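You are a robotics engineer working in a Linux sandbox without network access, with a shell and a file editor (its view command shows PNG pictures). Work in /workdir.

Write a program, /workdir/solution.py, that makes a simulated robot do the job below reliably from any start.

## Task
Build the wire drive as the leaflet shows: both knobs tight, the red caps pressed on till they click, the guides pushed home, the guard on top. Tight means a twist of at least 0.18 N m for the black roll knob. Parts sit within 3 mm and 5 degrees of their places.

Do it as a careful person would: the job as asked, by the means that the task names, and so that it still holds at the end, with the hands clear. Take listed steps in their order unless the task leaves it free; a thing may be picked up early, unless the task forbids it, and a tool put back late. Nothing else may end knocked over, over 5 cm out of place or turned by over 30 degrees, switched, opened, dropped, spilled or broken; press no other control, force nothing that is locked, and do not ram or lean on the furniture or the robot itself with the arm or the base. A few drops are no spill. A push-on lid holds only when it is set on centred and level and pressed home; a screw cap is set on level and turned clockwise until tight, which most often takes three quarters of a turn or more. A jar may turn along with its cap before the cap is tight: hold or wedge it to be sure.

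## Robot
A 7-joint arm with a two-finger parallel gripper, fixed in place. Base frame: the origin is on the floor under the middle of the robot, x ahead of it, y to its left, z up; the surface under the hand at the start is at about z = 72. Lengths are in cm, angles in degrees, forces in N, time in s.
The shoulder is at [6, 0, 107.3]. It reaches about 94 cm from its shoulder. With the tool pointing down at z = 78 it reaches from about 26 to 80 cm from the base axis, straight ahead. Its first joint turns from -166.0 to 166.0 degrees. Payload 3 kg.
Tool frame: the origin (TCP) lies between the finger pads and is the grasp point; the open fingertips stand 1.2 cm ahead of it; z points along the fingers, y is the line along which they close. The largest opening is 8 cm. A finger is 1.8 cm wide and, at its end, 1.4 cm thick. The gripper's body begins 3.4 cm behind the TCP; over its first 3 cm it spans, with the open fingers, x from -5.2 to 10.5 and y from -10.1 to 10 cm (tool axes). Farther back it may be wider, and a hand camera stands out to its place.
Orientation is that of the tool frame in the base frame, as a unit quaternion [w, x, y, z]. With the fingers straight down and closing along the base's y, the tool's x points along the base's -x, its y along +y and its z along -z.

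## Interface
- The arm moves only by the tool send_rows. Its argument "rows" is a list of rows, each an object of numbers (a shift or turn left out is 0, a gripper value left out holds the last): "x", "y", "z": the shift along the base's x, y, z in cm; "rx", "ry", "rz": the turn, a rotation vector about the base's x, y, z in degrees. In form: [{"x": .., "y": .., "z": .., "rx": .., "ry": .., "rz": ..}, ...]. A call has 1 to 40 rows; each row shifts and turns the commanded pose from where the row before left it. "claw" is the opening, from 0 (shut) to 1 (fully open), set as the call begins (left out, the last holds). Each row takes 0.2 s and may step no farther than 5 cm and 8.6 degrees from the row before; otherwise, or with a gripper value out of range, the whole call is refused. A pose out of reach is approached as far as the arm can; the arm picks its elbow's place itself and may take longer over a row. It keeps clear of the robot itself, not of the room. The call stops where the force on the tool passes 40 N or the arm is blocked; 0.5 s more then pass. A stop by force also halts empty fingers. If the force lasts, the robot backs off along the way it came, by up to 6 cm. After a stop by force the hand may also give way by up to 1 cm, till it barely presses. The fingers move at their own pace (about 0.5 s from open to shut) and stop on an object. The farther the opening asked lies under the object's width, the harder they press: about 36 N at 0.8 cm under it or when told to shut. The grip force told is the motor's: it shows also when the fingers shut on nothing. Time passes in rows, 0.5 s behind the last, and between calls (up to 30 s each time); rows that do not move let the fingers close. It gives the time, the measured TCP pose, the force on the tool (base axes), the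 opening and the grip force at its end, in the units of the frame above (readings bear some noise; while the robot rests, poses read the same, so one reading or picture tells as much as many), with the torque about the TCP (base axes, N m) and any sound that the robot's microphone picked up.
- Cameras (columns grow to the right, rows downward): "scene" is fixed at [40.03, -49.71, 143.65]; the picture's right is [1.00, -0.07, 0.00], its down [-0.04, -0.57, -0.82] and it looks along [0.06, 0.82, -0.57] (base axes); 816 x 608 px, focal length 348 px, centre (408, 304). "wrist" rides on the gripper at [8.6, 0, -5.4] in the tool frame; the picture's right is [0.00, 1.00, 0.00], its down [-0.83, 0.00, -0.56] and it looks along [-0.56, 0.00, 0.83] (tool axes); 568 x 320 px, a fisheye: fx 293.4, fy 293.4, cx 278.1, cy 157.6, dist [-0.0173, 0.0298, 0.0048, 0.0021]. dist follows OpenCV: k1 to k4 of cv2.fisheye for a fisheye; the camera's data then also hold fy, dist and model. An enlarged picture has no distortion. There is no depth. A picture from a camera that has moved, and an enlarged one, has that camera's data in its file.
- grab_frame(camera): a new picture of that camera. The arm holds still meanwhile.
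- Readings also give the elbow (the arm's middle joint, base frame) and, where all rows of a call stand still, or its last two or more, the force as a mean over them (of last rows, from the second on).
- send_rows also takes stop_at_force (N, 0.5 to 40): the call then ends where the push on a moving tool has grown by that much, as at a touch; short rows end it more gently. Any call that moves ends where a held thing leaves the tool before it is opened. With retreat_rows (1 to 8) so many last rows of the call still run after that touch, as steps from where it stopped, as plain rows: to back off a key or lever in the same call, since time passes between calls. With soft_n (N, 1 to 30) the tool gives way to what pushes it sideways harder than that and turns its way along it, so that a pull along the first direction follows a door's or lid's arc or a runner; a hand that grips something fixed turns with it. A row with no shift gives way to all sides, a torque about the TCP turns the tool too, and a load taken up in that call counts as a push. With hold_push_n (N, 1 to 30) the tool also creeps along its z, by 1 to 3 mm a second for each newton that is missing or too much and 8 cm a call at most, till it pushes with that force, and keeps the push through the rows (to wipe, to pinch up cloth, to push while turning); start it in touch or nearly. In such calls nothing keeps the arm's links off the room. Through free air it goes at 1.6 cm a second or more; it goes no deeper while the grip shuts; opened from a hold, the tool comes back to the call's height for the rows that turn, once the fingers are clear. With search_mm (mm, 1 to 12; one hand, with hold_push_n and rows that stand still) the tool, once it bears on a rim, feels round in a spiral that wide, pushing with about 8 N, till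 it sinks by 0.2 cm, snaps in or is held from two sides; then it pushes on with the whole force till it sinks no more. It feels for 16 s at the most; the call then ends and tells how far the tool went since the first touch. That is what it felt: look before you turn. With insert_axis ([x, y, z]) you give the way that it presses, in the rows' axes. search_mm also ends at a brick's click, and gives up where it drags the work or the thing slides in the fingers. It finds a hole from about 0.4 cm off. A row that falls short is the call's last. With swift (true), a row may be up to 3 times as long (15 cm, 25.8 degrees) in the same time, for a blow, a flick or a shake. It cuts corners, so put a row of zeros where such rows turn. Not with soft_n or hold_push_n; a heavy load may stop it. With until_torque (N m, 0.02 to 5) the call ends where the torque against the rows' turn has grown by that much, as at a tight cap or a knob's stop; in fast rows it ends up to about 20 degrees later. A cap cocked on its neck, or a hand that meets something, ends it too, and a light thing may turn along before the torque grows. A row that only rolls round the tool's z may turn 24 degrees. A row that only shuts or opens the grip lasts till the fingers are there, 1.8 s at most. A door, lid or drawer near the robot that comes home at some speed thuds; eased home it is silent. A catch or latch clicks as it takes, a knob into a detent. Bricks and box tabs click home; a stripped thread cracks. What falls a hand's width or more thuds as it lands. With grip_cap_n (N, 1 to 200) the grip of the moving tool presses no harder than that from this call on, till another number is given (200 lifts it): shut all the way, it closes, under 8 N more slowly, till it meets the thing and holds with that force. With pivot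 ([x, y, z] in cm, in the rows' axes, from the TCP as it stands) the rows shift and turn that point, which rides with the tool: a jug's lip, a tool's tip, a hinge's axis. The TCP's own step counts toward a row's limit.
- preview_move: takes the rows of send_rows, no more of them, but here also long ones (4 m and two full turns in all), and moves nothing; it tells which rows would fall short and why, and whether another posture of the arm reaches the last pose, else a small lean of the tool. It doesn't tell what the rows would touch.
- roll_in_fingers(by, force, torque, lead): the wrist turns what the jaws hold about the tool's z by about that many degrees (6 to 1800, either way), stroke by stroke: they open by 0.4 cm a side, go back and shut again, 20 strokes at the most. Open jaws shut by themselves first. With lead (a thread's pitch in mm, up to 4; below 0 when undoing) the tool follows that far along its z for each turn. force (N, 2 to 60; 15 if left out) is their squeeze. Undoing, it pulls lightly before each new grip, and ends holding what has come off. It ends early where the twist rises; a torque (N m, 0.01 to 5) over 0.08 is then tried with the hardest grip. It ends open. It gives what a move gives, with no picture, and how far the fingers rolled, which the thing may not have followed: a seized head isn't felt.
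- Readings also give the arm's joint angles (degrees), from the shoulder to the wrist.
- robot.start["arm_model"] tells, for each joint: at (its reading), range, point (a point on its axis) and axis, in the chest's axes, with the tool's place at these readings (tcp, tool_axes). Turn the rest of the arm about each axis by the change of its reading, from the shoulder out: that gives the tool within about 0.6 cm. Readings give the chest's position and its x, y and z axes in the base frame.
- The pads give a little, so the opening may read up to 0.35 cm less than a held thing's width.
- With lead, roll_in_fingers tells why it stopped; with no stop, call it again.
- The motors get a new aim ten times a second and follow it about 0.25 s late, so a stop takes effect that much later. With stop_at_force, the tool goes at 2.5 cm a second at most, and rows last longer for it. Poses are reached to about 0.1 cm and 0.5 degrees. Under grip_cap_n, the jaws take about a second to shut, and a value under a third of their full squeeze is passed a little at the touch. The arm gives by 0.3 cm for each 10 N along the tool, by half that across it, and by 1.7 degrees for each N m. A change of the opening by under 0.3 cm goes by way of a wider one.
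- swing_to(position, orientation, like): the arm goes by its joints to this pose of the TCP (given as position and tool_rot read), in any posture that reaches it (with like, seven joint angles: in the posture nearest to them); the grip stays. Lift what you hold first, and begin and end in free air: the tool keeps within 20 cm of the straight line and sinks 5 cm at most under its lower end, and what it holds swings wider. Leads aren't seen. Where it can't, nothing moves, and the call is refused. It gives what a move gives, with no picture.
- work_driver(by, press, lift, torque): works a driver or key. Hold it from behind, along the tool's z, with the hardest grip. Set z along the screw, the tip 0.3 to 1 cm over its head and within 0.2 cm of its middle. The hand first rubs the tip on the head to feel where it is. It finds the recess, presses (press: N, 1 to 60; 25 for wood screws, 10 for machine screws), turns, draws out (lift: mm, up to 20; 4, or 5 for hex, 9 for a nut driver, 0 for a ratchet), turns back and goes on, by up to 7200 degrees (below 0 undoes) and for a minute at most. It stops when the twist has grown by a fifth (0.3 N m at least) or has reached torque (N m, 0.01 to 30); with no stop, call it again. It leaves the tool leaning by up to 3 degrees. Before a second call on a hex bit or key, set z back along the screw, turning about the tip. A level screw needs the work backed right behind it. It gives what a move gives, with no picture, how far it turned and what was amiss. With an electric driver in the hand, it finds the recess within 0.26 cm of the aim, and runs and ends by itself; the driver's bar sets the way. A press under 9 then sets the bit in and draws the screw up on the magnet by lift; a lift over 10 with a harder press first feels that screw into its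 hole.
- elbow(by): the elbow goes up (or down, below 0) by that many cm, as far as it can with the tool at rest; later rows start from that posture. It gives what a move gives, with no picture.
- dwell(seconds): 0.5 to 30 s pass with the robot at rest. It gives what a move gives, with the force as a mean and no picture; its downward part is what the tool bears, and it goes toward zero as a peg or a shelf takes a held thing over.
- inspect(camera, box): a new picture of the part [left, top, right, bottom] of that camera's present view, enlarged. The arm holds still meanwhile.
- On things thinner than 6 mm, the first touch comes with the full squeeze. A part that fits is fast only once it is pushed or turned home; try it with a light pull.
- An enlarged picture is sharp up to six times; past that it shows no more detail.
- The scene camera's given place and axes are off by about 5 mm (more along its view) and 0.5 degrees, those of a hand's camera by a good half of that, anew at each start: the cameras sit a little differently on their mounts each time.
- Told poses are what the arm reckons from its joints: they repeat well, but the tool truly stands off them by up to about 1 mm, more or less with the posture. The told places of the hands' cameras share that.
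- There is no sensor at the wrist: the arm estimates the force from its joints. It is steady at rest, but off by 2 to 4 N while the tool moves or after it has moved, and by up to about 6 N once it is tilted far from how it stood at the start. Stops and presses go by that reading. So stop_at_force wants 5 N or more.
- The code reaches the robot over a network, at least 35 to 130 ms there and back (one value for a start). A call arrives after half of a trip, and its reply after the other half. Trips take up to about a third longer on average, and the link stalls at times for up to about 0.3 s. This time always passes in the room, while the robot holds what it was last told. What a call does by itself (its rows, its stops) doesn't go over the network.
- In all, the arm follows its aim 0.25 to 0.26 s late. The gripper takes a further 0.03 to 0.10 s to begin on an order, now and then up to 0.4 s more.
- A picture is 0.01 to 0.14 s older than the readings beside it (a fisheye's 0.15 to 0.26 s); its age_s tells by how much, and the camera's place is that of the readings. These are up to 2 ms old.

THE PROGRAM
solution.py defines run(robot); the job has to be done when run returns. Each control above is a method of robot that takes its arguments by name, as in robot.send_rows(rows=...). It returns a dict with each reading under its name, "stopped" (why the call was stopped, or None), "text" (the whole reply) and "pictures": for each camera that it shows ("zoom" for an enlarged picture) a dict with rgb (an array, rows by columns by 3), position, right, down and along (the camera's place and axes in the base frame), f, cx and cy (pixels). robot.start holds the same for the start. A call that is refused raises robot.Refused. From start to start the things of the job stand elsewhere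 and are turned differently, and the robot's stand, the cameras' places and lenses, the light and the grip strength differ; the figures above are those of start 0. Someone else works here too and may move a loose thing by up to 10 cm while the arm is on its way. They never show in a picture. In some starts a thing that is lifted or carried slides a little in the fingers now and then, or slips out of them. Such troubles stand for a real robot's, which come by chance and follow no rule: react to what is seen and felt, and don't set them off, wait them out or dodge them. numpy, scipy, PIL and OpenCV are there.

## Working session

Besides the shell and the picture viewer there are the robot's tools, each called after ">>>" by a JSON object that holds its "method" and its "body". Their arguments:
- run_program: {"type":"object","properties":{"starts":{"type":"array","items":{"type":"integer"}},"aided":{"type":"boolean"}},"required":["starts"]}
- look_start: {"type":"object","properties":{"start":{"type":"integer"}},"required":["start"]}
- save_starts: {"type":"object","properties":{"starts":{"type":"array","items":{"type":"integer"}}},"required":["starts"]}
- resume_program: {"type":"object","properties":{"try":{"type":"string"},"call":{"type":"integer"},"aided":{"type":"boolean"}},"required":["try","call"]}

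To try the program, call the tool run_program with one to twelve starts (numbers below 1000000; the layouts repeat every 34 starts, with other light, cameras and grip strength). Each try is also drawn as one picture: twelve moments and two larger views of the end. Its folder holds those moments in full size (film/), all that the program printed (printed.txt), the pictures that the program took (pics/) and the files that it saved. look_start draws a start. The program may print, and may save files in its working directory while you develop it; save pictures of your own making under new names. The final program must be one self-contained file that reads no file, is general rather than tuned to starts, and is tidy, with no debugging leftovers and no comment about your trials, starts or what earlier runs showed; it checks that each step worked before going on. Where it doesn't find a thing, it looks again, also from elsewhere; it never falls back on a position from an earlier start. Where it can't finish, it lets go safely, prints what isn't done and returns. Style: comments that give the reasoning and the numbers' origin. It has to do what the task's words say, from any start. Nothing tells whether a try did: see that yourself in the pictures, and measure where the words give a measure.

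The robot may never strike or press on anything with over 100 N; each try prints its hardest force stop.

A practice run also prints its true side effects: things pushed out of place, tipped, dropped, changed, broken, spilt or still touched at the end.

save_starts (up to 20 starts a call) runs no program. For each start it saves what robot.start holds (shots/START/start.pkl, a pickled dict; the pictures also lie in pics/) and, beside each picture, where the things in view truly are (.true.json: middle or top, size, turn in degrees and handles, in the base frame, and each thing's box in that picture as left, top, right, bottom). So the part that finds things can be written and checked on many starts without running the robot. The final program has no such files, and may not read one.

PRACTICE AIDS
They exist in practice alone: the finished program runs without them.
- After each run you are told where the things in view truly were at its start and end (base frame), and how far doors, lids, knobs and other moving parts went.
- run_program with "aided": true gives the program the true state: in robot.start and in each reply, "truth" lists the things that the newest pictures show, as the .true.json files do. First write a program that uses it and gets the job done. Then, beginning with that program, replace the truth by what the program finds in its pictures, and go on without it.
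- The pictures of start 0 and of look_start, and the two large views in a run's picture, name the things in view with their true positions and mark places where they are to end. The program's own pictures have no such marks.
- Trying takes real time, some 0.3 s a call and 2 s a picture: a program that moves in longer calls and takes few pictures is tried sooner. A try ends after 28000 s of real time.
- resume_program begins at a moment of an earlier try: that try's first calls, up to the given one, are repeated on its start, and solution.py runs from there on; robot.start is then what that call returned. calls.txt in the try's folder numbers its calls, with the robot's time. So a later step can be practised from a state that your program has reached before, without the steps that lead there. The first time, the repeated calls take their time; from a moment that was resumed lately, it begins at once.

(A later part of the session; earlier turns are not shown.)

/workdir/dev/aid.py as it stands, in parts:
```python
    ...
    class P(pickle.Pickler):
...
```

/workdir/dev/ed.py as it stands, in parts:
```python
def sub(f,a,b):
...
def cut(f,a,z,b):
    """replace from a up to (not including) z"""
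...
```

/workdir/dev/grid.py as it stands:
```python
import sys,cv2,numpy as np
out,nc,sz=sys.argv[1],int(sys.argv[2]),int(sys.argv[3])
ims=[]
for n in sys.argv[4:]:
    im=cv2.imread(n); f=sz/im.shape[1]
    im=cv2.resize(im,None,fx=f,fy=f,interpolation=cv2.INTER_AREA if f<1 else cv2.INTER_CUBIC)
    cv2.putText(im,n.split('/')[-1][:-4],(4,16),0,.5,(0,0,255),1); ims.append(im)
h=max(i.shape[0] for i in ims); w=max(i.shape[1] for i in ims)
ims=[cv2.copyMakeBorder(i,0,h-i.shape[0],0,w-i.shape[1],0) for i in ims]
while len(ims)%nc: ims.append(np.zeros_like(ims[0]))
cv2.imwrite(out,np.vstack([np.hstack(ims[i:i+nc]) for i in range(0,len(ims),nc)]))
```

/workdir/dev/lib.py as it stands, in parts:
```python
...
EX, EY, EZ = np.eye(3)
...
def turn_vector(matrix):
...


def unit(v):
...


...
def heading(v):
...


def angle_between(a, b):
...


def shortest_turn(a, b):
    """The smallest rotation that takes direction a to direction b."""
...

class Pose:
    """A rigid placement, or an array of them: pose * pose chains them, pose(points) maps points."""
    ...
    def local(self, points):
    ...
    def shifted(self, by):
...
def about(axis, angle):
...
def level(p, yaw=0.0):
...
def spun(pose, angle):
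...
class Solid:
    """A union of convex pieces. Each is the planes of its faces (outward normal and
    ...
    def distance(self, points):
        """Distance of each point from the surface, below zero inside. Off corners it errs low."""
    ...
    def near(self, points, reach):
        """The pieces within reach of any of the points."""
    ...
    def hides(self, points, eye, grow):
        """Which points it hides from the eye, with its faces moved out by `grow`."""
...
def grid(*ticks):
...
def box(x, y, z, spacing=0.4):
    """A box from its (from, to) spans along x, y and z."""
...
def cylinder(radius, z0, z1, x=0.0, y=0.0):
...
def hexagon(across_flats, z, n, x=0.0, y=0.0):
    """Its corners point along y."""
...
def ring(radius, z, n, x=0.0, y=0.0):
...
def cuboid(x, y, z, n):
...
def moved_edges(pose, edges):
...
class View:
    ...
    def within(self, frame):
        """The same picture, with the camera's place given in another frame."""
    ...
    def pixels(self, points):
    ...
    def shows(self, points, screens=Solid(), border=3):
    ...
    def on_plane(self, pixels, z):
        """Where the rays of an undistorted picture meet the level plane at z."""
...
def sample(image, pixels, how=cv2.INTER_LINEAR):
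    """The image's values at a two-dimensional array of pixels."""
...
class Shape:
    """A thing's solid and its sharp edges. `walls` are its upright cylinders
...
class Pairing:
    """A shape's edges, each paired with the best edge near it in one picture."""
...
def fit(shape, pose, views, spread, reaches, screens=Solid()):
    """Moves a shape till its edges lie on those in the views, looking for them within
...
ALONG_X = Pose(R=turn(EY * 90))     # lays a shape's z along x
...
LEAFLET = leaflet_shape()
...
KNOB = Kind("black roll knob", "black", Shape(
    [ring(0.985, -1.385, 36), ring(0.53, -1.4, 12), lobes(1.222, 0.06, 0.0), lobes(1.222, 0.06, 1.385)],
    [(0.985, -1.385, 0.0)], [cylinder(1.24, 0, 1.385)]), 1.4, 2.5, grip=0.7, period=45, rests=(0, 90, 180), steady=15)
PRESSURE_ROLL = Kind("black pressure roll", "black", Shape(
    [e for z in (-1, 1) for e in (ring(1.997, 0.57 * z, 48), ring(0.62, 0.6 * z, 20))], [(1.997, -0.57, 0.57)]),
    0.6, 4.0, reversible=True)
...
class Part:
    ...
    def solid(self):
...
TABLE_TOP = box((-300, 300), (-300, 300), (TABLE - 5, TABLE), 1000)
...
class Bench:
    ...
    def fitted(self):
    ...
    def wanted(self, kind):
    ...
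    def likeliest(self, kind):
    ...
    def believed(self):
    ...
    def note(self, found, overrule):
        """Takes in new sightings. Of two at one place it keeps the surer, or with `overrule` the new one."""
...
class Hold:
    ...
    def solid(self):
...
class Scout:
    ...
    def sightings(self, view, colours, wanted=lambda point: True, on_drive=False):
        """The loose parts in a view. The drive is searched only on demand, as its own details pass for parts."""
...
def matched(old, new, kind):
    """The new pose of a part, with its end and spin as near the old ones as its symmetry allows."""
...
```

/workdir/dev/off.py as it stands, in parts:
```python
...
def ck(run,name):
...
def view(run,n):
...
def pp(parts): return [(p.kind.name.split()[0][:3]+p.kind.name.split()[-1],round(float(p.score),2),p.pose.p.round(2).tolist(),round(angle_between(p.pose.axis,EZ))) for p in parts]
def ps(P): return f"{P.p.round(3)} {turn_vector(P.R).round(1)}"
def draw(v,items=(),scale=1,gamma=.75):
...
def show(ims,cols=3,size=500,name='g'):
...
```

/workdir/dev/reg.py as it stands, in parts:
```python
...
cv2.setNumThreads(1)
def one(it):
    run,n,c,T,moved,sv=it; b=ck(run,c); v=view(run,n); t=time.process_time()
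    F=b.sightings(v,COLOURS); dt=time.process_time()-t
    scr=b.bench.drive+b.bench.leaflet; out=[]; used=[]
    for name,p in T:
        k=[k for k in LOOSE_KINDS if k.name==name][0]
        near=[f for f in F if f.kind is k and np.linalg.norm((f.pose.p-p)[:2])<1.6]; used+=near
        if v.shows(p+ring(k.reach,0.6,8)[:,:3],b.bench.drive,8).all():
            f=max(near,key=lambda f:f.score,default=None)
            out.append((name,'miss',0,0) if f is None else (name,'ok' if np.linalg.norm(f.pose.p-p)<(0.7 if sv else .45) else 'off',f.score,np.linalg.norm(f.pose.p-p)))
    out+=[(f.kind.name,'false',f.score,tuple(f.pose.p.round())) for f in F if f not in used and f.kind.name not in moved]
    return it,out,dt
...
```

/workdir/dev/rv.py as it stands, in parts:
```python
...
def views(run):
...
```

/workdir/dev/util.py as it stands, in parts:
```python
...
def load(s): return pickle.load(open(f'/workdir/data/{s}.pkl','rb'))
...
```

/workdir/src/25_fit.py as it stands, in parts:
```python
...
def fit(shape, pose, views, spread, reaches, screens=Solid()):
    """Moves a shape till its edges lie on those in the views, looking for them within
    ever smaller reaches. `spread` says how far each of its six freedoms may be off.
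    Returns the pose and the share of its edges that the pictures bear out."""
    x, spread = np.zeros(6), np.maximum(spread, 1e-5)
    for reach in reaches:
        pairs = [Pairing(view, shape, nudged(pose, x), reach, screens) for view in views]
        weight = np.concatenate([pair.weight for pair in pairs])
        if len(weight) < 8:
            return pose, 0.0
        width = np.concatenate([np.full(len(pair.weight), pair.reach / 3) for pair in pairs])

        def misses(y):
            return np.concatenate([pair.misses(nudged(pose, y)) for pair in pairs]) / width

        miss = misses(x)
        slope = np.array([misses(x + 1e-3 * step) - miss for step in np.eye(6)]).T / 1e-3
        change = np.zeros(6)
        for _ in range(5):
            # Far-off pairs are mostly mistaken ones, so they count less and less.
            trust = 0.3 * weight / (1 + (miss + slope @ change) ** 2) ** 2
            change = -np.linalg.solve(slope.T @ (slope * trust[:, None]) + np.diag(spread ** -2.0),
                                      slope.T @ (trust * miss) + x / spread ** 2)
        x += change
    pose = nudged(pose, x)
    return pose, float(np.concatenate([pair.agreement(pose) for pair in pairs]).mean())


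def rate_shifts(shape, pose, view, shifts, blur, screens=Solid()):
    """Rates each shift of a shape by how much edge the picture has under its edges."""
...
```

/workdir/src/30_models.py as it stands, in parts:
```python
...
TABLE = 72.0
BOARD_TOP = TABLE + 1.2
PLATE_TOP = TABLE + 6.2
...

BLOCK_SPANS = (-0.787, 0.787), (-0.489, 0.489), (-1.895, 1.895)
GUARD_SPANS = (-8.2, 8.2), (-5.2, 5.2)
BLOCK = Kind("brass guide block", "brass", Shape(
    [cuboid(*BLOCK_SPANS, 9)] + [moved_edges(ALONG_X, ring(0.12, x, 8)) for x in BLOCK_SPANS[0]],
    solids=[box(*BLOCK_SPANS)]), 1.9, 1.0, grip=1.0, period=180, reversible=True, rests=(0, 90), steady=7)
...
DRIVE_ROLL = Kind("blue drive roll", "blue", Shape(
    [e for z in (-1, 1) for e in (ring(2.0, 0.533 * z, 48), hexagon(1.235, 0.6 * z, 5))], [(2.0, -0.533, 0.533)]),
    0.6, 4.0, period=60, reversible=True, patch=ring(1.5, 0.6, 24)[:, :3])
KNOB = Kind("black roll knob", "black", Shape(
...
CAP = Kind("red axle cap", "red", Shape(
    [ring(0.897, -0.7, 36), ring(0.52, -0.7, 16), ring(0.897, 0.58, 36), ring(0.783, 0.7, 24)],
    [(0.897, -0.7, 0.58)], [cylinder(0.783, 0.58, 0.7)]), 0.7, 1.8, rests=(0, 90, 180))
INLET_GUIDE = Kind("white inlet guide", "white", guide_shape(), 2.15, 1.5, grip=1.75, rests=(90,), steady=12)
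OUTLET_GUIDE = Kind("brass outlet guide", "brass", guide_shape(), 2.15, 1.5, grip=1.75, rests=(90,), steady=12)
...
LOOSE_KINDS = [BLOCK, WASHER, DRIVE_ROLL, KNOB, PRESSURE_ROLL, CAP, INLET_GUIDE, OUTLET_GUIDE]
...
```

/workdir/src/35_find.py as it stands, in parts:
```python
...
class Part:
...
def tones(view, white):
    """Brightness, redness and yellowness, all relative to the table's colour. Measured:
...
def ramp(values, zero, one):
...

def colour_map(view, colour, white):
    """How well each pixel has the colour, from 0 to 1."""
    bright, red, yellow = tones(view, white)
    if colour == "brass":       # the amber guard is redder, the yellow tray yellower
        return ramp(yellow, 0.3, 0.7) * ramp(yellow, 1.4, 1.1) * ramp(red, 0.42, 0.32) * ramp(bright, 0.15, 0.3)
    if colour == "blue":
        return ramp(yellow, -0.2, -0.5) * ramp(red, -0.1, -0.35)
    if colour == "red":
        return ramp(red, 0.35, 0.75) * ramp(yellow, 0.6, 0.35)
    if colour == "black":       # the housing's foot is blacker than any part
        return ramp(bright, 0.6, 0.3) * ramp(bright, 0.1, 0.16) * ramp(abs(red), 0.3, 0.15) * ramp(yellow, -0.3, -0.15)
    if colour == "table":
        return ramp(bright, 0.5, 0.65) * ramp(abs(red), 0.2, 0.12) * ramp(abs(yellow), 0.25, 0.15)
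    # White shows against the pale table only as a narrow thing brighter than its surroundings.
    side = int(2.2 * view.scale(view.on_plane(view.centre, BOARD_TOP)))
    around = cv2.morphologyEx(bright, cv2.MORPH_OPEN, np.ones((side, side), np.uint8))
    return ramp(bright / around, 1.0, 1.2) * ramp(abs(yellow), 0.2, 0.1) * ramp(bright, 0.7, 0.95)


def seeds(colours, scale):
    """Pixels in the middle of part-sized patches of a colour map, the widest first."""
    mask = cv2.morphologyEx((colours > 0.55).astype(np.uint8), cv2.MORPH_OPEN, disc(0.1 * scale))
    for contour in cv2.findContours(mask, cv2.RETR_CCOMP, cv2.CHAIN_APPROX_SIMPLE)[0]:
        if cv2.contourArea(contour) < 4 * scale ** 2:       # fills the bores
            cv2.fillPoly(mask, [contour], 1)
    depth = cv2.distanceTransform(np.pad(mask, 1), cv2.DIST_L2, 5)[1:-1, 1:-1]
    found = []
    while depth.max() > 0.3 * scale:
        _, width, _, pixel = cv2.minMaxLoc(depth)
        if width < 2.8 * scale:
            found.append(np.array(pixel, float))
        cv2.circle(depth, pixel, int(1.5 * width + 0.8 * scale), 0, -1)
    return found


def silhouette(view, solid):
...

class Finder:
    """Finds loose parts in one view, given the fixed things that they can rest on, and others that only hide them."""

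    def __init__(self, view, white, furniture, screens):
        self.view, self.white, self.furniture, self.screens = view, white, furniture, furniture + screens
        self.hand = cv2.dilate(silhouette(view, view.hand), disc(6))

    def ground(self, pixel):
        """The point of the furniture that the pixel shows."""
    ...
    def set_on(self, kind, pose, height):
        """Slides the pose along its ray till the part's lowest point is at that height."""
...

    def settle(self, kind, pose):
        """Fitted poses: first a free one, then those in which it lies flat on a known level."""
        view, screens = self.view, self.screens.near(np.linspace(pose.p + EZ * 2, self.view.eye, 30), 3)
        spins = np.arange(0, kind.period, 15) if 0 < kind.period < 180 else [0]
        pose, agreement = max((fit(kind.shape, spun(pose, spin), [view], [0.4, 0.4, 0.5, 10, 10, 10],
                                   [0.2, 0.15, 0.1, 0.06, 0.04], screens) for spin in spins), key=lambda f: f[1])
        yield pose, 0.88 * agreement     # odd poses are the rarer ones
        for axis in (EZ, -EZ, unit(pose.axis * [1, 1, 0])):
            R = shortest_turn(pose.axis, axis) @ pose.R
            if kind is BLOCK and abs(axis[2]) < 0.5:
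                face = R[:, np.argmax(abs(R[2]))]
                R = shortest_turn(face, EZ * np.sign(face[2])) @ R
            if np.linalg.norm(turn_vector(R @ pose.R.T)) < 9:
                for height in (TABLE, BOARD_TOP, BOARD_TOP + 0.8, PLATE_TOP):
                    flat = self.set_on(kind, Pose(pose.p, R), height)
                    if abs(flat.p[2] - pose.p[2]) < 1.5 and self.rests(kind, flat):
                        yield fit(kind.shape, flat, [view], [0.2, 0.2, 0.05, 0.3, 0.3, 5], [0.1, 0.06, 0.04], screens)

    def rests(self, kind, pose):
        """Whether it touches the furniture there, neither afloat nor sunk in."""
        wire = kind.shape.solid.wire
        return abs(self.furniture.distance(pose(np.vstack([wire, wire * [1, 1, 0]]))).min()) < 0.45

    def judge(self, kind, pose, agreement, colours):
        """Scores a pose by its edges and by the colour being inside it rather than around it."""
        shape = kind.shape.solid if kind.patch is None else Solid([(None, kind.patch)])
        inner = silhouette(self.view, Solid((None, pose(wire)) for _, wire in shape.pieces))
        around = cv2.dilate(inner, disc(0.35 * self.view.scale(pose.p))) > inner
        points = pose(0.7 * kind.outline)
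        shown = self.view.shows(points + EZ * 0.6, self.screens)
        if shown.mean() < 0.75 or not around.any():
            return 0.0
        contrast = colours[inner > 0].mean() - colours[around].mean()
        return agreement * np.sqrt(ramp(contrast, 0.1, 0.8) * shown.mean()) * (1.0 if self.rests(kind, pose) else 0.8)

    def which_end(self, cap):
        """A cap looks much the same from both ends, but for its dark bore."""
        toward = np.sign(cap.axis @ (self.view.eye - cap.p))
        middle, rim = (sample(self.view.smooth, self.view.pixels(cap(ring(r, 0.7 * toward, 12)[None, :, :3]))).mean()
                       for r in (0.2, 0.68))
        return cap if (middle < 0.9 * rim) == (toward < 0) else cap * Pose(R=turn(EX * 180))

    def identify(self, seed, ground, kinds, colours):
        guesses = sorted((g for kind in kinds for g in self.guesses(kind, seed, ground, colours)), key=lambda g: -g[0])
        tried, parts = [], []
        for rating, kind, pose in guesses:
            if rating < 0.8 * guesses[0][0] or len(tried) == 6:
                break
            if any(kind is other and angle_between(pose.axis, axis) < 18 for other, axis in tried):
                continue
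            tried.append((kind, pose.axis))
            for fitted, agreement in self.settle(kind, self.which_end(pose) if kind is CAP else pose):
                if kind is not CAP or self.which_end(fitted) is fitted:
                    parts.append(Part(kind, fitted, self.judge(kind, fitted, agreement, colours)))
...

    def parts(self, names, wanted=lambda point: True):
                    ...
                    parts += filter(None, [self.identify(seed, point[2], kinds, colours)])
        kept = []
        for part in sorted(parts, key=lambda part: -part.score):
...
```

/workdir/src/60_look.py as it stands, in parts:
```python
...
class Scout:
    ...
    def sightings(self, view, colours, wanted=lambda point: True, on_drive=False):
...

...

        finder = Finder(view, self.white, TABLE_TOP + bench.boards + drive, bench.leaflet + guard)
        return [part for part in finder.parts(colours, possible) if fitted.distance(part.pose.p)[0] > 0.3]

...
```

```bash
cd /workdir; grep -n "bluroll" runs/020_start3/printed.txt | sed -n '4,22p' | sed "s/'//g" | grep -o "^[0-9]*:\[[ 0-9.]*\] *found #[0-9]*\|(bluroll[^)]*)" | tr '\n' ' ' | cut -c1-1500; python3 dev/grid.py v/g.jpg 4 380 runs/020_start3/m0{14,26,28,29}.jpg runs/020_start0/m0{77,78}.jpg runs/020_start2/m0{14,49}.jpg
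```

```text
11:[  13.9]   found #4 (bluroll, 0.67, [-1.1, 55.66, 73.73], 0) (bluroll, 0.88, [-1.0, 55.6, 73.7]) (bluroll, 0.77, [-17.4, 42.3, 72.9]) 36:[  82.5]   found #13 (bluroll, 0.75, [-17.36, 42.27, 73.36], 23) 72:[ 148.7]   found #25 (bluroll, 0.83, [-0.95, 55.74, 73.72], 0) 74:[ 152.2]   found #26 (bluroll, 0.84, [-3.71, 56.82, 73.74], 0) 78:[ 158.1]   found #27 (bluroll, 0.92, [-3.76, 56.85, 73.74], 0) 79:[ 160.4]   found #28 (bluroll, 0.91, [-3.72, 56.83, 73.72], 0) 80:[ 163.4]   found #29 (bluroll, 0.9, [-3.76, 56.91, 73.73], 0) 82:[ 166.1]   found #30 (bluroll, 0.91, [-3.71, 56.85, 73.74], 0) 95:[ 191.4]   found #35 (bluroll, 0.77, [-17.37, 42.35, 73.32], 23) 97:[ 196.7]   found #36 (bluroll, 0.73, [-17.42, 42.29, 73.28], 23) 312:[ 833.4]   found #100 (bluroll, 0.54, [14.29, 54.2, 78.73], 0) 314:[ 833.4]   found #102 (bluroll, 0.4, [14.17, 53.95, 78.73], 0) 
```

View /workdir/v/g.jpg

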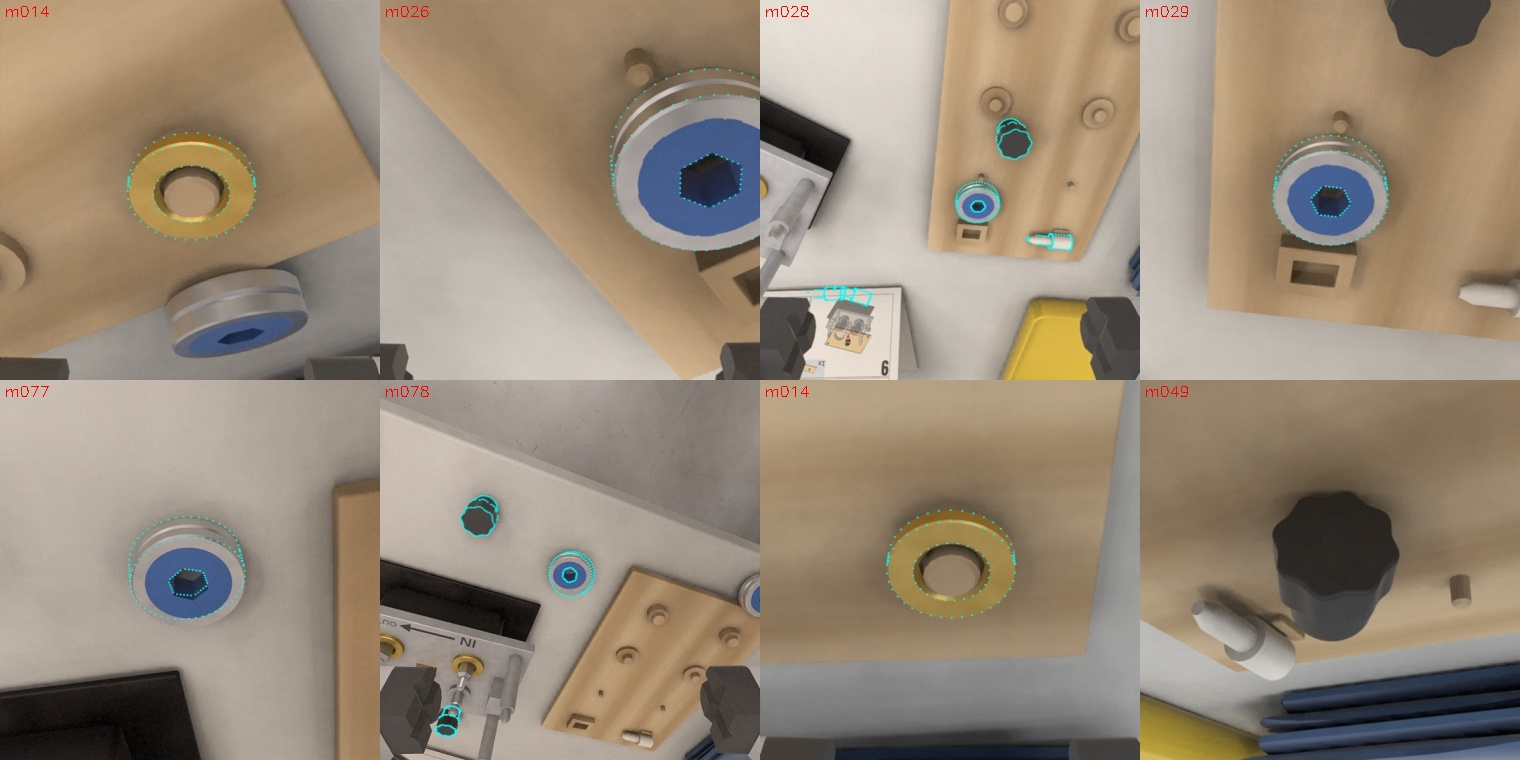

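```bash
cd /workdir; cat > dev/o2.py <<'E'
from off import *
from scipy.optimize import least_squares
# blue patch radius from in-hand and table pictures; block scale from in-hand pictures
rs=[]
for R in ('020_start0','020_start2','020_start3','020_start18'):
    V=pickle.load(open(f'/workdir/runs/{R}/views.pkl','rb'))
    for n,d in enumerate(V):
        h=d['note'].get('hold')
        if h and 'blue' in h[0] and 'housing' not in d['note']:
            v=view(R,n); P=v.tool*Pose(h[1],h[2]); S=Shape([ring(1.5,.6,48)],solids=[cylinder(2,-.6,.6)])
            pr=Pairing(v,S,P,.12,Solid()); rr=np.linalg.norm(P.local(v.on_plane(pr.found,P(EZ*.6)[2]))[:,:2],axis=1)
            if angle_between(P.axis,EZ)<3: rs.append((round(np.median(rr),3),round(rr.std(),3)))
print(rs)
items=[]
for R,n,p in (('020_start0',61,[-.353,0,1.683]),('020_start2',9,[0,0,1.38]),('020_start3',9,[0,0,1.38]),('020_start9',14,[0,0,1.38]),('020_start18',9,[.261,0,1.857])):
    v=view(R,n); items.append((v.within(v.tool),Pose(*v.note['hold'][1:]),np.array(p)))
def mk(a,b,h): return Shape([cuboid((-a,a),(-b,b),(-h,h),9)]+[moved_edges(ALONG_X,ring(.12,x,8)) for x in(-a,a)],solids=[box((-a,a),(-b,b),(-h,h))])
for dims in ((.787,.489,1.895),(.775,.48,1.88),(.77,.47,1.88),(.76,.47,1.87),(.78,.47,1.88)):
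    S=mk(*dims); fs=[fit(S,P,[v],[.2,.05,.2,3,5,5],[.15,.1,.06,.04,.03]) for v,P,p in items]
    print(dims,[(np.round(f[0].p-p,2)[[0,2]].tolist(),round(f[1],2)) for f,(v,P,p) in zip(fs,items)])
S=mk(.775,.48,1.88); show([draw(v,[(S,fit(S,P,[v],[.2,.05,.2,3,5,5],[.15,.1,.06,.04,.03])[0])])[40:520,44:524] for v,P,p in items[:4]],4,390)
E
python3 dev/o2.py
```

```text
[(np.float64(1.49), np.float64(0.011)), (np.float64(1.513), np.float64(0.005)), (np.float64(1.503), np.float64(0.021)), (np.float64(1.489), np.float64(0.011)), (np.float64(1.491), np.float64(0.012)), (np.float64(1.521), np.float64(0.005)), (np.float64(1.513), np.float64(0.003)), (np.float64(1.491), np.float64(0.012))]
(0.787, 0.489, 1.895) [([0.03, 0.09], 0.84), ([-0.25, 0.06], 0.83), ([-0.12, 0.11], 0.79), ([-0.19, 0.12], 0.81), ([-0.2, 0.06], 0.74)]
(0.775, 0.48, 1.88) [([0.14, 0.0], 0.8), ([-0.16, -0.01], 0.84), ([-0.03, 0.05], 0.77), ([-0.1, 0.05], 0.79), ([-0.13, 0.01], 0.72)]
(0.77, 0.47, 1.88) [([0.17, -0.02], 0.75), ([-0.11, -0.04], 0.83), ([-0.02, 0.03], 0.76), ([-0.08, 0.03], 0.73), ([-0.12, 0.0], 0.66)]
(0.76, 0.47, 1.87) [([0.25, -0.08], 0.74), ([-0.07, -0.07], 0.83), ([0.05, -0.01], 0.76), ([-0.01, -0.02], 0.75), ([-0.06, -0.05], 0.67)]
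(0.78, 0.47, 1.88) [([0.1, 0.03], 0.72), ([-0.1, -0.05], 0.84), ([-0.05, 0.06], 0.76), ([-0.12, 0.06], 0.73), ([-0.15, 0.03], 0.65)]
```

View /workdir/v/g.jpg

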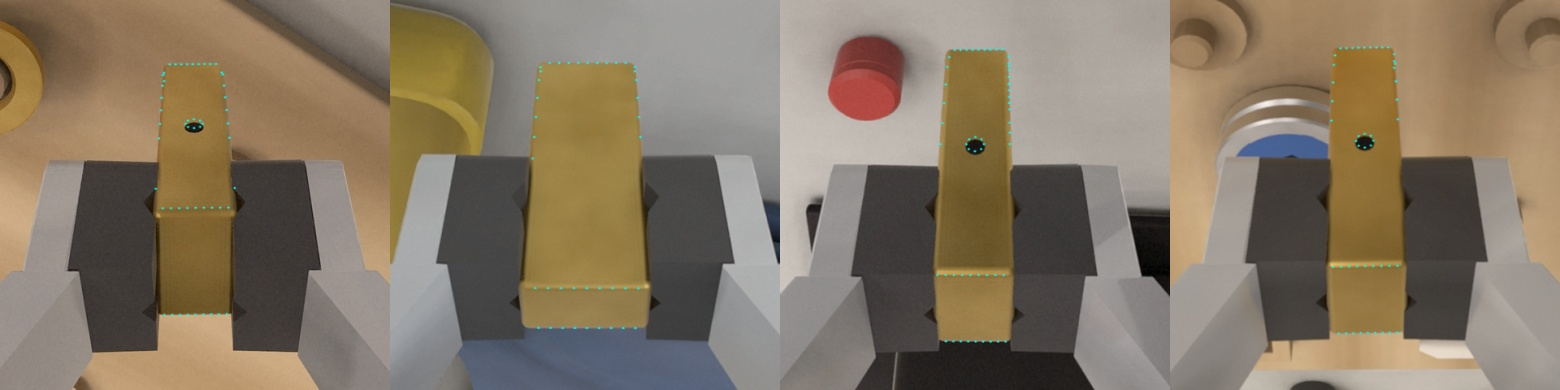

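```bash
cd /workdir/dev; python3 - <<'E'
from ed import *
f='src/30_models.py'
sub(f,'BLOCK_SPANS = (-0.787, 0.787), (-0.489, 0.489), (-1.895, 1.895)','BLOCK_SPANS = (-0.775, 0.775), (-0.48, 0.48), (-1.88, 1.88)     # to the middle of its rounded edges')
sub(f,'''    [e for z in (-1, 1) for e in (ring(2.0, 0.533 * z, 48), hexagon(1.235, 0.6 * z, 5))], [(2.0, -0.533, 0.533)]),
''','''    [e for z in (-1, 1) for e in (ring(2.0, 0.533 * z, 48), ring(1.5, 0.6 * z, 24), hexagon(1.235, 0.6 * z, 5))],
    [(2.0, -0.533, 0.533)]),
''')
sub(f,'''    [ring(0.897, -0.7, 36), ring(0.52, -0.7, 16), ring(0.897, 0.58, 36), ring(0.783, 0.7, 24)],
    [(0.897, -0.7, 0.58)], [cylinder(0.783, 0.58, 0.7)]), 0.7, 1.8, rests=(0, 90, 180))
''','''    [ring(0.874, -0.63, 36), ring(0.517, -0.63, 16), ring(0.9, 0.285, 12), ring(0.9, 0.54, 24), ring(0.742, 0.68, 36)],
    [(0.89, -0.63, 0.54)], [cylinder(0.742, 0.54, 0.68)]), 0.68, 1.8, rests=(0, 90, 180))
''')
f='src/25_fit.py'
sub(f,'''    return pose, float(np.concatenate([pair.agreement(pose) for pair in pairs]).mean())
''','''    # A glimpse of one or two edges proves little, however well they match.
    return pose, float(sum(pair.agreement(pose).sum() for pair in pairs) / max(len(weight), 40))
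''')
f='src/35_find.py'
cut(f,'def colour_map','def seeds','''def colour_map(view, colour, white):
    """How well each pixel has the colour, from 0 to 1. The limits are wide, as the parts mirror their surroundings."""
    bright, red, yellow = tones(view, white)
    if colour == "brass":       # the amber guard is redder
        return ramp(yellow, 0.3, 0.65) * ramp(red - 0.2 * yellow, 0.32, 0.22) * ramp(bright, 0.12, 0.25)
    if colour == "blue":
        return ramp(yellow, -0.2, -0.5) * ramp(red, -0.1, -0.35)
    if colour == "red":
        return ramp(red, 0.35, 0.75) * ramp(yellow, 0.6, 0.35)
    if colour == "table":
        return ramp(bright, 0.5, 0.65) * ramp(abs(red), 0.2, 0.12) * ramp(abs(yellow), 0.25, 0.15)
    # White and black parts are small grey things brighter or darker than their surroundings.
    grey = ramp(abs(red), 0.22, 0.12) * ramp(abs(yellow), 0.3, 0.15)
    width, operation = (2.2, cv2.MORPH_OPEN) if colour == "white" else (5.0, cv2.MORPH_CLOSE)
    side = int(width * view.scale(view.on_plane(view.centre, BOARD_TOP)))
    ratio = bright / cv2.morphologyEx(bright, operation, np.ones((side, side), np.uint8))
    if colour == "white":
        return grey * ramp(ratio, 1.0, 1.2) * ramp(bright, 0.6, 0.85)
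    return grey * ramp(ratio, 0.88, 0.55) * ramp(bright, 0.07, 0.13)       # the housing's foot is blacker still


''')
cut(f,'    def settle(self','    def rests(','''    def settle(self, kind, guess):
        """Fitted poses with their merits: a free one, and those in which it leans or lies on a known level.
        The level gives the distance far better than the part's size does. Odd poses are the rarer ones."""
        view, screens = self.view, self.screens.near(np.linspace(guess.p + EZ * 2, self.view.eye, 30), 3)
        spins = np.arange(0, kind.period, 15) if 0 < kind.period < 180 else [0]
        free, agreement = max((fit(kind.shape, spun(guess, spin), [view], [0.4, 0.4, 0.5, 10, 10, 10],
                                   [0.2, 0.15, 0.1, 0.06, 0.04], screens) for spin in spins), key=lambda f: f[1])
        yield free, 0.8 * agreement
        flat, leaning = flattened(kind, free), []
        if flat is None:
            flat, leaning = flattened(kind, matched(guess, Pose(guess.p, shortest_turn(free.axis, guess.axis) @ free.R), kind)), [(free, 3, 0.9)]
        for pose, play, merit in leaning + [(flat, 0.3, 1.0)] * (flat is not None):
            for height in (TABLE, BOARD_TOP, BOARD_TOP + 0.8, PLATE_TOP):
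                rest = self.set_on(kind, pose, height)
                if abs(rest.p[2] - pose.p[2]) < 1.5 and self.rests(kind, rest):
                    rest, agreement = fit(kind.shape, rest, [view], [0.2, 0.2, 0.03, play, play, 5],
                                          [0.15, 0.1, 0.06, 0.04], screens)
                    yield rest, merit * agreement

''')
sub(f,'matched(guess, Pose(guess.p, shortest_turn(free.axis, guess.axis) @ free.R), kind))','Pose(guess.p, shortest_turn(free.axis, guess.axis) @ free.R))')
sub(f,'''            flat, leaning = flattened(kind, Pose(guess.p, shortest_turn(free.axis, guess.axis) @ free.R)), [(free, 3, 0.9)]
''','''            flat = flattened(kind, Pose(guess.p, shortest_turn(free.axis, guess.axis) @ free.R))
            leaning = [(free, 3, 0.9)]
''')
sub(f,'class Finder:','''def flattened(kind, pose):
    """The pose in which the part lies flat on an end or on its side, if there is one within 9 degrees."""
    for axis in (EZ, -EZ, unit(pose.axis * [1, 1, 0])):
        R = shortest_turn(pose.axis, axis) @ pose.R
        if kind is BLOCK and abs(axis[2]) < 0.5:
            face = R[:, np.argmax(abs(R[2]))]
            R = shortest_turn(face, EZ * np.sign(face[2])) @ R
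        if np.linalg.norm(turn_vector(R @ pose.R.T)) < 9:
            return Pose(pose.p, R)
    return None


class Finder:''')
sub(f,'''        return agreement * np.sqrt(ramp(contrast, 0.1, 0.8) * shown.mean()) * (1.0 if self.rests(kind, pose) else 0.8)
''','''        return agreement * np.sqrt(ramp(contrast, 0.0, 0.6) * shown.mean()) * (1.0 if self.rests(kind, pose) else 0.8)
''')
sub(f,'''        middle, rim = (sample(self.view.smooth, self.view.pixels(cap(ring(r, 0.7 * toward, 12)[None, :, :3]))).mean()
                       for r in (0.2, 0.68))
''','''        middle, rim = (sample(self.view.smooth, self.view.pixels(cap(ring(r, 0.65 * toward, 12)[None, :, :3]))).mean()
                       for r in (0.2, 0.65))
''')
cut(f,'    def identify(self','        kept = []','''    def fitted(self, kind, guess, colours):
        for pose, merit in self.settle(kind, self.which_end(guess) if kind is CAP else guess):
            if kind is not CAP or self.which_end(pose) is pose:
                yield Part(kind, pose, self.judge(kind, pose, merit, colours))

    def identify(self, seed, ground, kinds, colours):
        """The ways in which the best guesses at a seed fit."""
        guesses = sorted((g for kind in kinds for g in self.guesses(kind, seed, ground, colours)), key=lambda g: -g[0])
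        tried = []
        for rating, kind, pose in guesses:
            if rating < 0.8 * guesses[0][0] or len(tried) == 6:
                break
            if not any(kind is other and angle_between(pose.axis, axis) < 18 for other, axis in tried):
                tried.append((kind, pose.axis))
                yield from self.fitted(kind, pose, colours)

    def track(self, part, colours):
        """The ways in which a known part fits near the place where it was."""
        ticks = np.arange(-0.8, 0.81, 0.08)
        shifts = grid(ticks, ticks, [0])
        rating = rate_shifts(part.kind.shape, part.pose, self.view, shifts, 0.06, self.screens)
        return self.fitted(part.kind, part.pose.shifted(shifts[rating.argmax()]), colours) if rating.any() else []

    def parts(self, names, known, wanted):
        """The parts of the named colours whose places are `wanted`, the surest first."""
        scale = self.view.scale(self.view.on_plane(self.view.centre, BOARD_TOP))
        parts = []
        for name in names:
            colours = (colour_map(self.view, name, self.white) * (1 - self.hand)).astype(np.float32)
            for part in known:
                if part.kind.colour == name and wanted(part.pose.p) and self.view.shows(part.pose.p[None])[0]:
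                    parts += self.track(part, colours)
            for seed in seeds(colours, scale):
                point = self.ground(seed)
                explained = any(part.score > 0.65 and silhouette(self.view, part.solid)[int(seed[1]), int(seed[0])]
                                for part in parts)
                hidden = self.screens.hides(self.view.on_plane(seed[None], point[2] + 2.5), self.view.eye, -0.3)[0]
                if wanted(point) and not explained and not hidden:
                    parts += self.identify(seed, point[2], [kind for kind in LOOSE_KINDS if kind.colour == name], colours)
''')
f='src/60_look.py'
sub(f,'finder.parts(colours, possible)','finder.parts(colours, bench.believed(), possible)')
E
cd ..; dev/build.sh dev/aid.py; sed -i 's/    F=b.sightings(v,COLOURS); dt/    if NOTRACK: b.bench.loose=b.bench.likeliest(GUARD)\n    F=b.sightings(v,COLOURS); dt/; s/^def one(it):/import os; NOTRACK=os.environ.get("NT")\ndef one(it):/' dev/reg.py; export OMP_NUM_THREADS=1 OPENBLAS_NUM_THREADS=1; python3 dev/reg.py c; NT=1 python3 dev/reg.py c
```

```text
brass thrust washer  ok  25 med 0.71 p10 0.66 | off 0 miss 0 | false 1 max 0.37
brass guide block    ok  13 med 0.79 p10 0.73 | off 0 miss 0 | false 1 max 0.48
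blue drive roll      ok  25 med 0.79 p10 0.74 | off 0 miss 3 | false 4 max 0.92
white inlet guide    ok  14 med 0.77 p10 0.54 | off 0 miss 0 | false 41 max 0.57
black roll knob      ok  18 med 0.72 p10 0.61 | off 0 miss 6 | false 9 max 0.50
red axle cap         ok  19 med 0.75 p10 0.68 | off 0 miss 0 | false 0 max 0.00
black pressure roll  ok  12 med 0.80 p10 0.68 | off 0 miss 0 | false 3 max 0.49
brass outlet guide   ok   3 med 0.77 p10 0.69 | off 0 miss 0 | false 0 max 0.00
151 views 1.3 s each
20_0#8 whiguide false 0.52; 20_0#113 blaknob false 0.50; 20_0#129 whiguide false 0.52; 20_0#140 whiguide false 0.57; 20_18#47 blaknob miss 0.00; 20_18#48 blaknob miss 0.00; 20_18#49 blaknob miss 0.00; 20_18#50 blaknob miss 0.00; 20_18#58 blaknob miss 0.00; 20_18#83 blaknob miss 0.00; 20_18#86 blaknob ok 0.45; 20_2#86 whiguide false 0.52; 20_2#97 whiguide ok 0.49; 20_2#109 whiguide false 0.50; 20_2#131 whiguide false 0.55; 20_3#26 bluroll miss 0.00; 20_3#26 bluroll false 0.81; 20_3#28 bluroll miss 0.00; 20_3#28 bluroll false 0.92; 20_3#29 bluroll miss 0.00; 20_3#29 bluroll false 0.89; 20_3#30 bluroll false 0.88; 20_3#88 whiguide false 0.55; 20_3#88 whiguide false 0.52; 20_3#88 whiguide false 0.51; 20_3#96 whiguide false 0.56; 20_3#96 whiguide false 0.52; 20_3#104 whiguide false 0.56; 20_3#104 whiguide false 0.53; 20_3#147 whiguide false 0.54
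brass thrust washer  ok  24 med 0.72 p10 0.66 | off 0 miss 1 | false 1 max 0.37
brass guide block    ok  13 med 0.79 p10 0.71 | off 0 miss 0 | false 2 max 0.48
blue drive roll      ok  25 med 0.79 p10 0.74 | off 0 miss 3 | false 4 max 0.92
white inlet guide    ok  10 med 0.79 p10 0.74 | off 0 miss 4 | false 43 max 0.57
black roll knob      ok  18 med 0.73 p10 0.60 | off 0 miss 6 | false 10 max 0.54
red axle cap         ok  19 med 0.75 p10 0.68 | off 0 miss 0 | false 0 max 0.00
black pressure roll  ok  12 med 0.80 p10 0.68 | off 0 miss 0 | false 3 max 0.49
brass outlet guide   ok   3 med 0.76 p10 0.69 | off 0 miss 0 | false 0 max 0.00
151 views 1.4 s each
20_0#8 whiguide false 0.52; 20_0#78 whiguide miss 0.00; 20_0#78 blaknob false 0.54; 20_0#113 blaknob false 0.50; 20_0#129 whiguide false 0.52; 20_0#140 whiguide false 0.57; 20_18#47 blaknob miss 0.00; 20_18#48 blaknob miss 0.00; 20_18#49 blaknob miss 0.00; 20_18#50 blaknob miss 0.00; 20_18#58 blaknob miss 0.00; 20_18#83 blaknob miss 0.00; 20_18#86 blaknob ok 0.45; 20_2#14 brawasher miss 0.00; 20_2#41 whiguide miss 0.00; 20_2#49 whiguide miss 0.00; 20_2#86 whiguide false 0.52; 20_2#97 whiguide miss 0.00; 20_2#109 whiguide false 0.50; 20_2#131 whiguide false 0.55; 20_3#14 brawasher ok 0.42; 20_3#26 bluroll miss 0.00; 20_3#26 bluroll false 0.81; 20_3#28 bluroll miss 0.00; 20_3#28 bluroll false 0.92; 20_3#29 bluroll miss 0.00; 20_3#29 bluroll false 0.89; 20_3#30 bluroll false 0.88; 20_3#88 whiguide false 0.55; 20_3#88 whiguide false 0.52; 20_3#88 whiguide false 0.51; 20_3#96 whiguide false 0.56; 20_3#96 whiguide false 0.52; 20_3#104 whiguide false 0.56; 20_3#104 whiguide false 0.53; 20_3#147 whiguide false 0.54
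```

```bash
cd /workdir; cat > dev/o1.py <<'E'
from off import *
ims=[]
for R,n,c,col in (('020_start18',47,'6_*','black'),('020_start18',50,'6_*','black'),('020_start3',88,'10_*','white'),('020_start0',140,'8_*','white')):
    b=ck(R,c); v=view(R,n); m=colour_map(v,col,b.white); F=b.sightings(v,[col]); print(pp(F),[round(b.bench.leaflet.distance(f.pose.p)[0],1) for f in F])
    im=draw(v,[(f.kind.shape,f.pose) for f in F]+[(LEAFLET,Pose())][:0])
    for u in v.pixels(b.bench.leaflet.wire): cv2.circle(im,tuple(np.clip(u,-99,999).astype(int).tolist()),3,(255,0,0),-1)
    sc=v.scale(v.on_plane(v.centre,BOARD_TOP)); mm=np.repeat(np.uint8(255*m)[...,None],3,2)
    for s in seeds(m,sc): cv2.circle(mm,tuple(s.astype(int).tolist()),5,(255,0,0),-1)
    ims+=[im,mm]
    if col=='black':
        P=Pose([53.97,51.88,73.85]); print([pp([p]) for p in b.bench.likeliest(KNOB)], b.bench.leaflet.distance(P.p))
show(ims,4,380)
E
python3 dev/o1.py
```

```text
[] []
[[('blaknob', 0.63, [54.19, 52.57, 73.2], 77)], [('blaknob', 0.37, [90.47, 11.88, 73.24], 90)], [('blaknob', 0.36, [77.69, -1.33, 73.67], 21)]] [2.575]
[] []
[[('blaknob', 0.63, [54.19, 52.57, 73.2], 77)], [('blaknob', 0.37, [90.47, 11.88, 73.24], 90)], [('blaknob', 0.36, [77.69, -1.33, 73.67], 21)]] [2.575]
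[('whiguide', 0.55, [39.6, 77.83, 72.75], 90), ('whiguide', 0.52, [35.95, 77.34, 72.75], 90), ('whiguide', 0.51, [23.25, 75.24, 72.75], 90), ('whiguide', 0.41, [57.82, 69.23, 72.75], 90), ('whiguide', 0.4, [10.66, 73.3, 72.75], 90)] [np.float64(0.7), np.float64(0.5), np.float64(0.4), np.float64(11.5), np.float64(0.2)]
[('whiguide', 0.58, [81.37, 28.2, 72.75], 90), ('whiguide', 0.48, [79.44, 31.24, 72.75], 90), ('whiguide', 0.45, [64.36, 53.55, 72.75], 90), ('whiguide', 0.37, [75.84, 36.49, 72.75], 90), ('whiguide', 0.37, [66.78, 50.03, 72.75], 90), ('whiguide', 0.35, [77.57, 33.22, 72.75], 90)] [np.float64(0.1), np.float64(0.1), np.float64(0.1), np.float64(0.1), np.float64(0.1), np.float64(0.4)]
```

View /workdir/v/g.jpg

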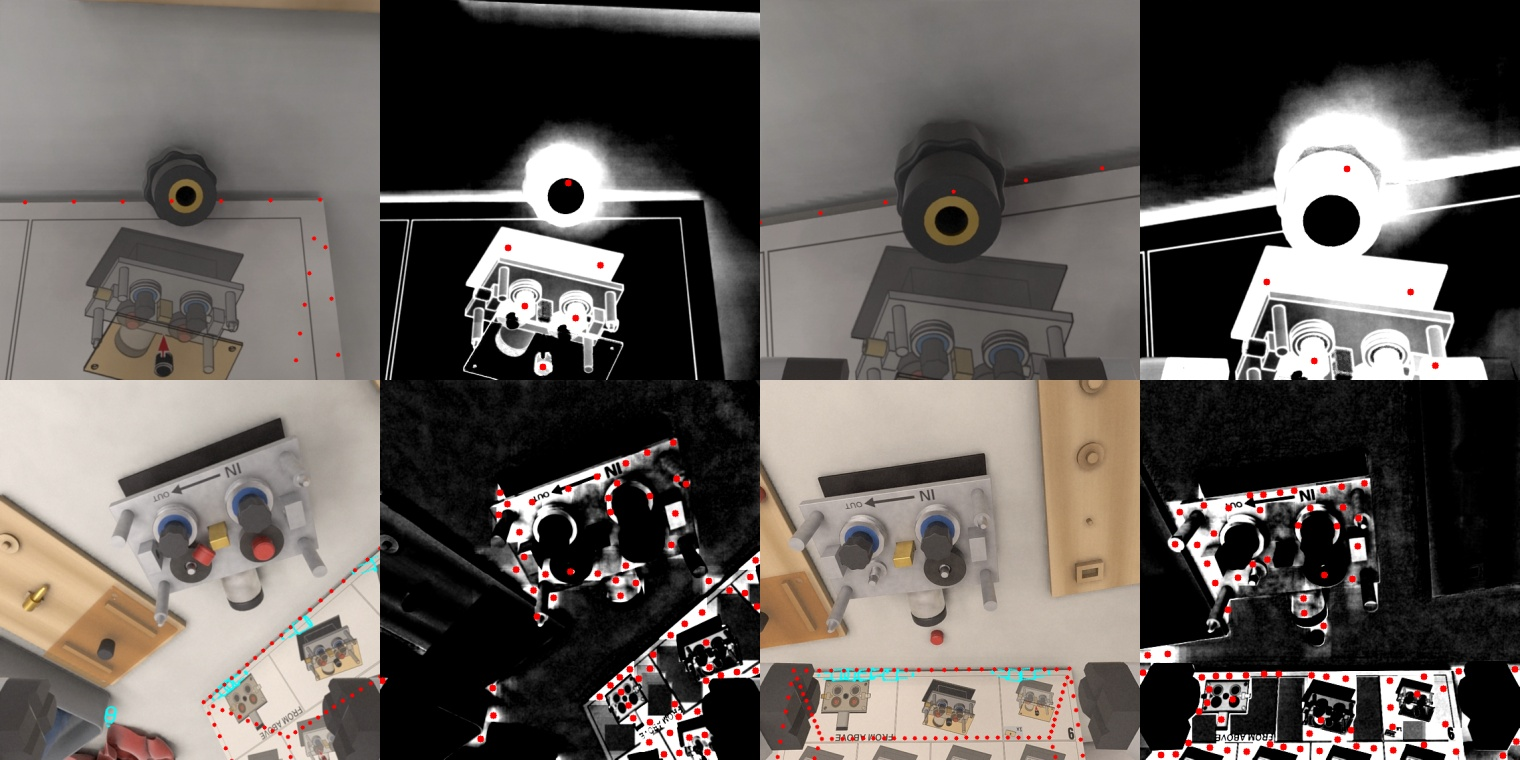

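```bash
cd /workdir; cat > dev/o1.py <<'E'
from off import *
ims=[]
for R,n in (('020_start18',47),('020_start18',49),('020_start18',50)):
    b=ck(R,'6_*'); v=view(R,n); m=colour_map(v,'black',b.white).astype(np.float32); be=b.bench
    F=Finder(v,b.white,TABLE_TOP+be.boards+be.drive,be.leaflet); sc=v.scale(v.on_plane(v.centre,BOARD_TOP))
    P=Pose([53.97,51.88,73.85]); s=min(seeds(m,sc),key=lambda s:np.linalg.norm(s-v.pixels(P.p))); g=F.ground(s)
    G=sorted((x for k in (KNOB,PRESSURE_ROLL) for x in F.guesses(k,s,g[2],m)),key=lambda g:-g[0]); print([(round(float(r),2),k.name[6:9],round(angle_between(p.axis,EZ)),round(heading(p.axis))) for r,k,p in G[:6]])
    ps_=sorted(F.identify(s,g[2],[KNOB,PRESSURE_ROLL],m),key=lambda p:-p.score); print(pp(ps_[:3]))
    best=max((fit(KNOB.shape,Pose(P.p,about(EZ,y)@about(EY,155)@about(EZ,sp)),[v],[.4,.4,.5,10,10,10],[.2,.15,.1,.06,.04]) for y in range(0,360,30) for sp in (0,15,30)),key=lambda f:f[1]); print(ps(best[0]),round(angle_between(best[0].axis,EZ)),round(heading(best[0].axis)),best[1],F.judge(KNOB,best[0],best[1],m),F.rests(KNOB,best[0]),best[0](KNOB.shape.solid.wire)[:,2].min())
    c=v.pixels(P.p).astype(int); h=int(2.6*sc); ims.append(draw(v,[(KNOB.shape,best[0])],2,gamma=.5)[2*(c[1]-h):2*(c[1]+h),2*(c[0]-h):2*(c[0]+h)])
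show(ims,3,500)
E
python3 dev/o1.py
```

```text
[(1.19, 'rol', 22, -135), (1.07, 'rol', 158, 45), (1.04, 'rol', 22, -90), (0.99, 'rol', 22, 180), (0.97, 'rol', 158, 0), (0.97, 'rol', 0, 0)]
[('blaknob', 0.23, [53.72, 51.87, 73.39], 0), ('blaknob', 0.2, [53.73, 51.93, 73.33], 2), ('blaknob', 0.18, [54.02, 51.83, 73.66], 23)]
[53.994 51.905 73.978] [-17.3 155.6  13.3] 155 29 0.8111762239275369 0.2702473317896442 True 72.2031306257526
[(0.98, 'rol', 158, 45), (0.93, 'rol', 22, -90), (0.92, 'rol', 22, -135), (0.91, 'rol', 0, 0), (0.91, 'rol', 158, 90), (0.87, 'rol', 22, 180)]
[('blaknob', 0.27, [54.04, 51.92, 73.63], 19), ('blaknob', 0.26, [53.81, 52.23, 73.66], 24), ('blaknob', 0.24, [53.83, 52.24, 73.57], 23)]
[53.966 51.88  73.859] [-17.8 155.9  12.6] 156 28 0.7531386525947805 0.2505847542464346 True 72.08937114648595
[(0.95, 'rol', 180, 0), (0.93, 'rol', 158, 45), (0.92, 'rol', 158, 0), (0.87, 'rol', 85, -150), (0.84, 'rol', 85, -60), (0.83, 'rol', 22, -135)]
[('blaknob', 0.2, [54.03, 51.94, 73.78], 156), ('blaknob', 0.2, [53.96, 51.92, 73.86], 156), ('blaknob', 0.15, [53.98, 52.19, 73.2], 83)]
[53.959 51.914 73.862] [-17.9 156.1  12.9] 156 29 0.7478988423428211 0.246098051406575 True 72.09359082102692
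```

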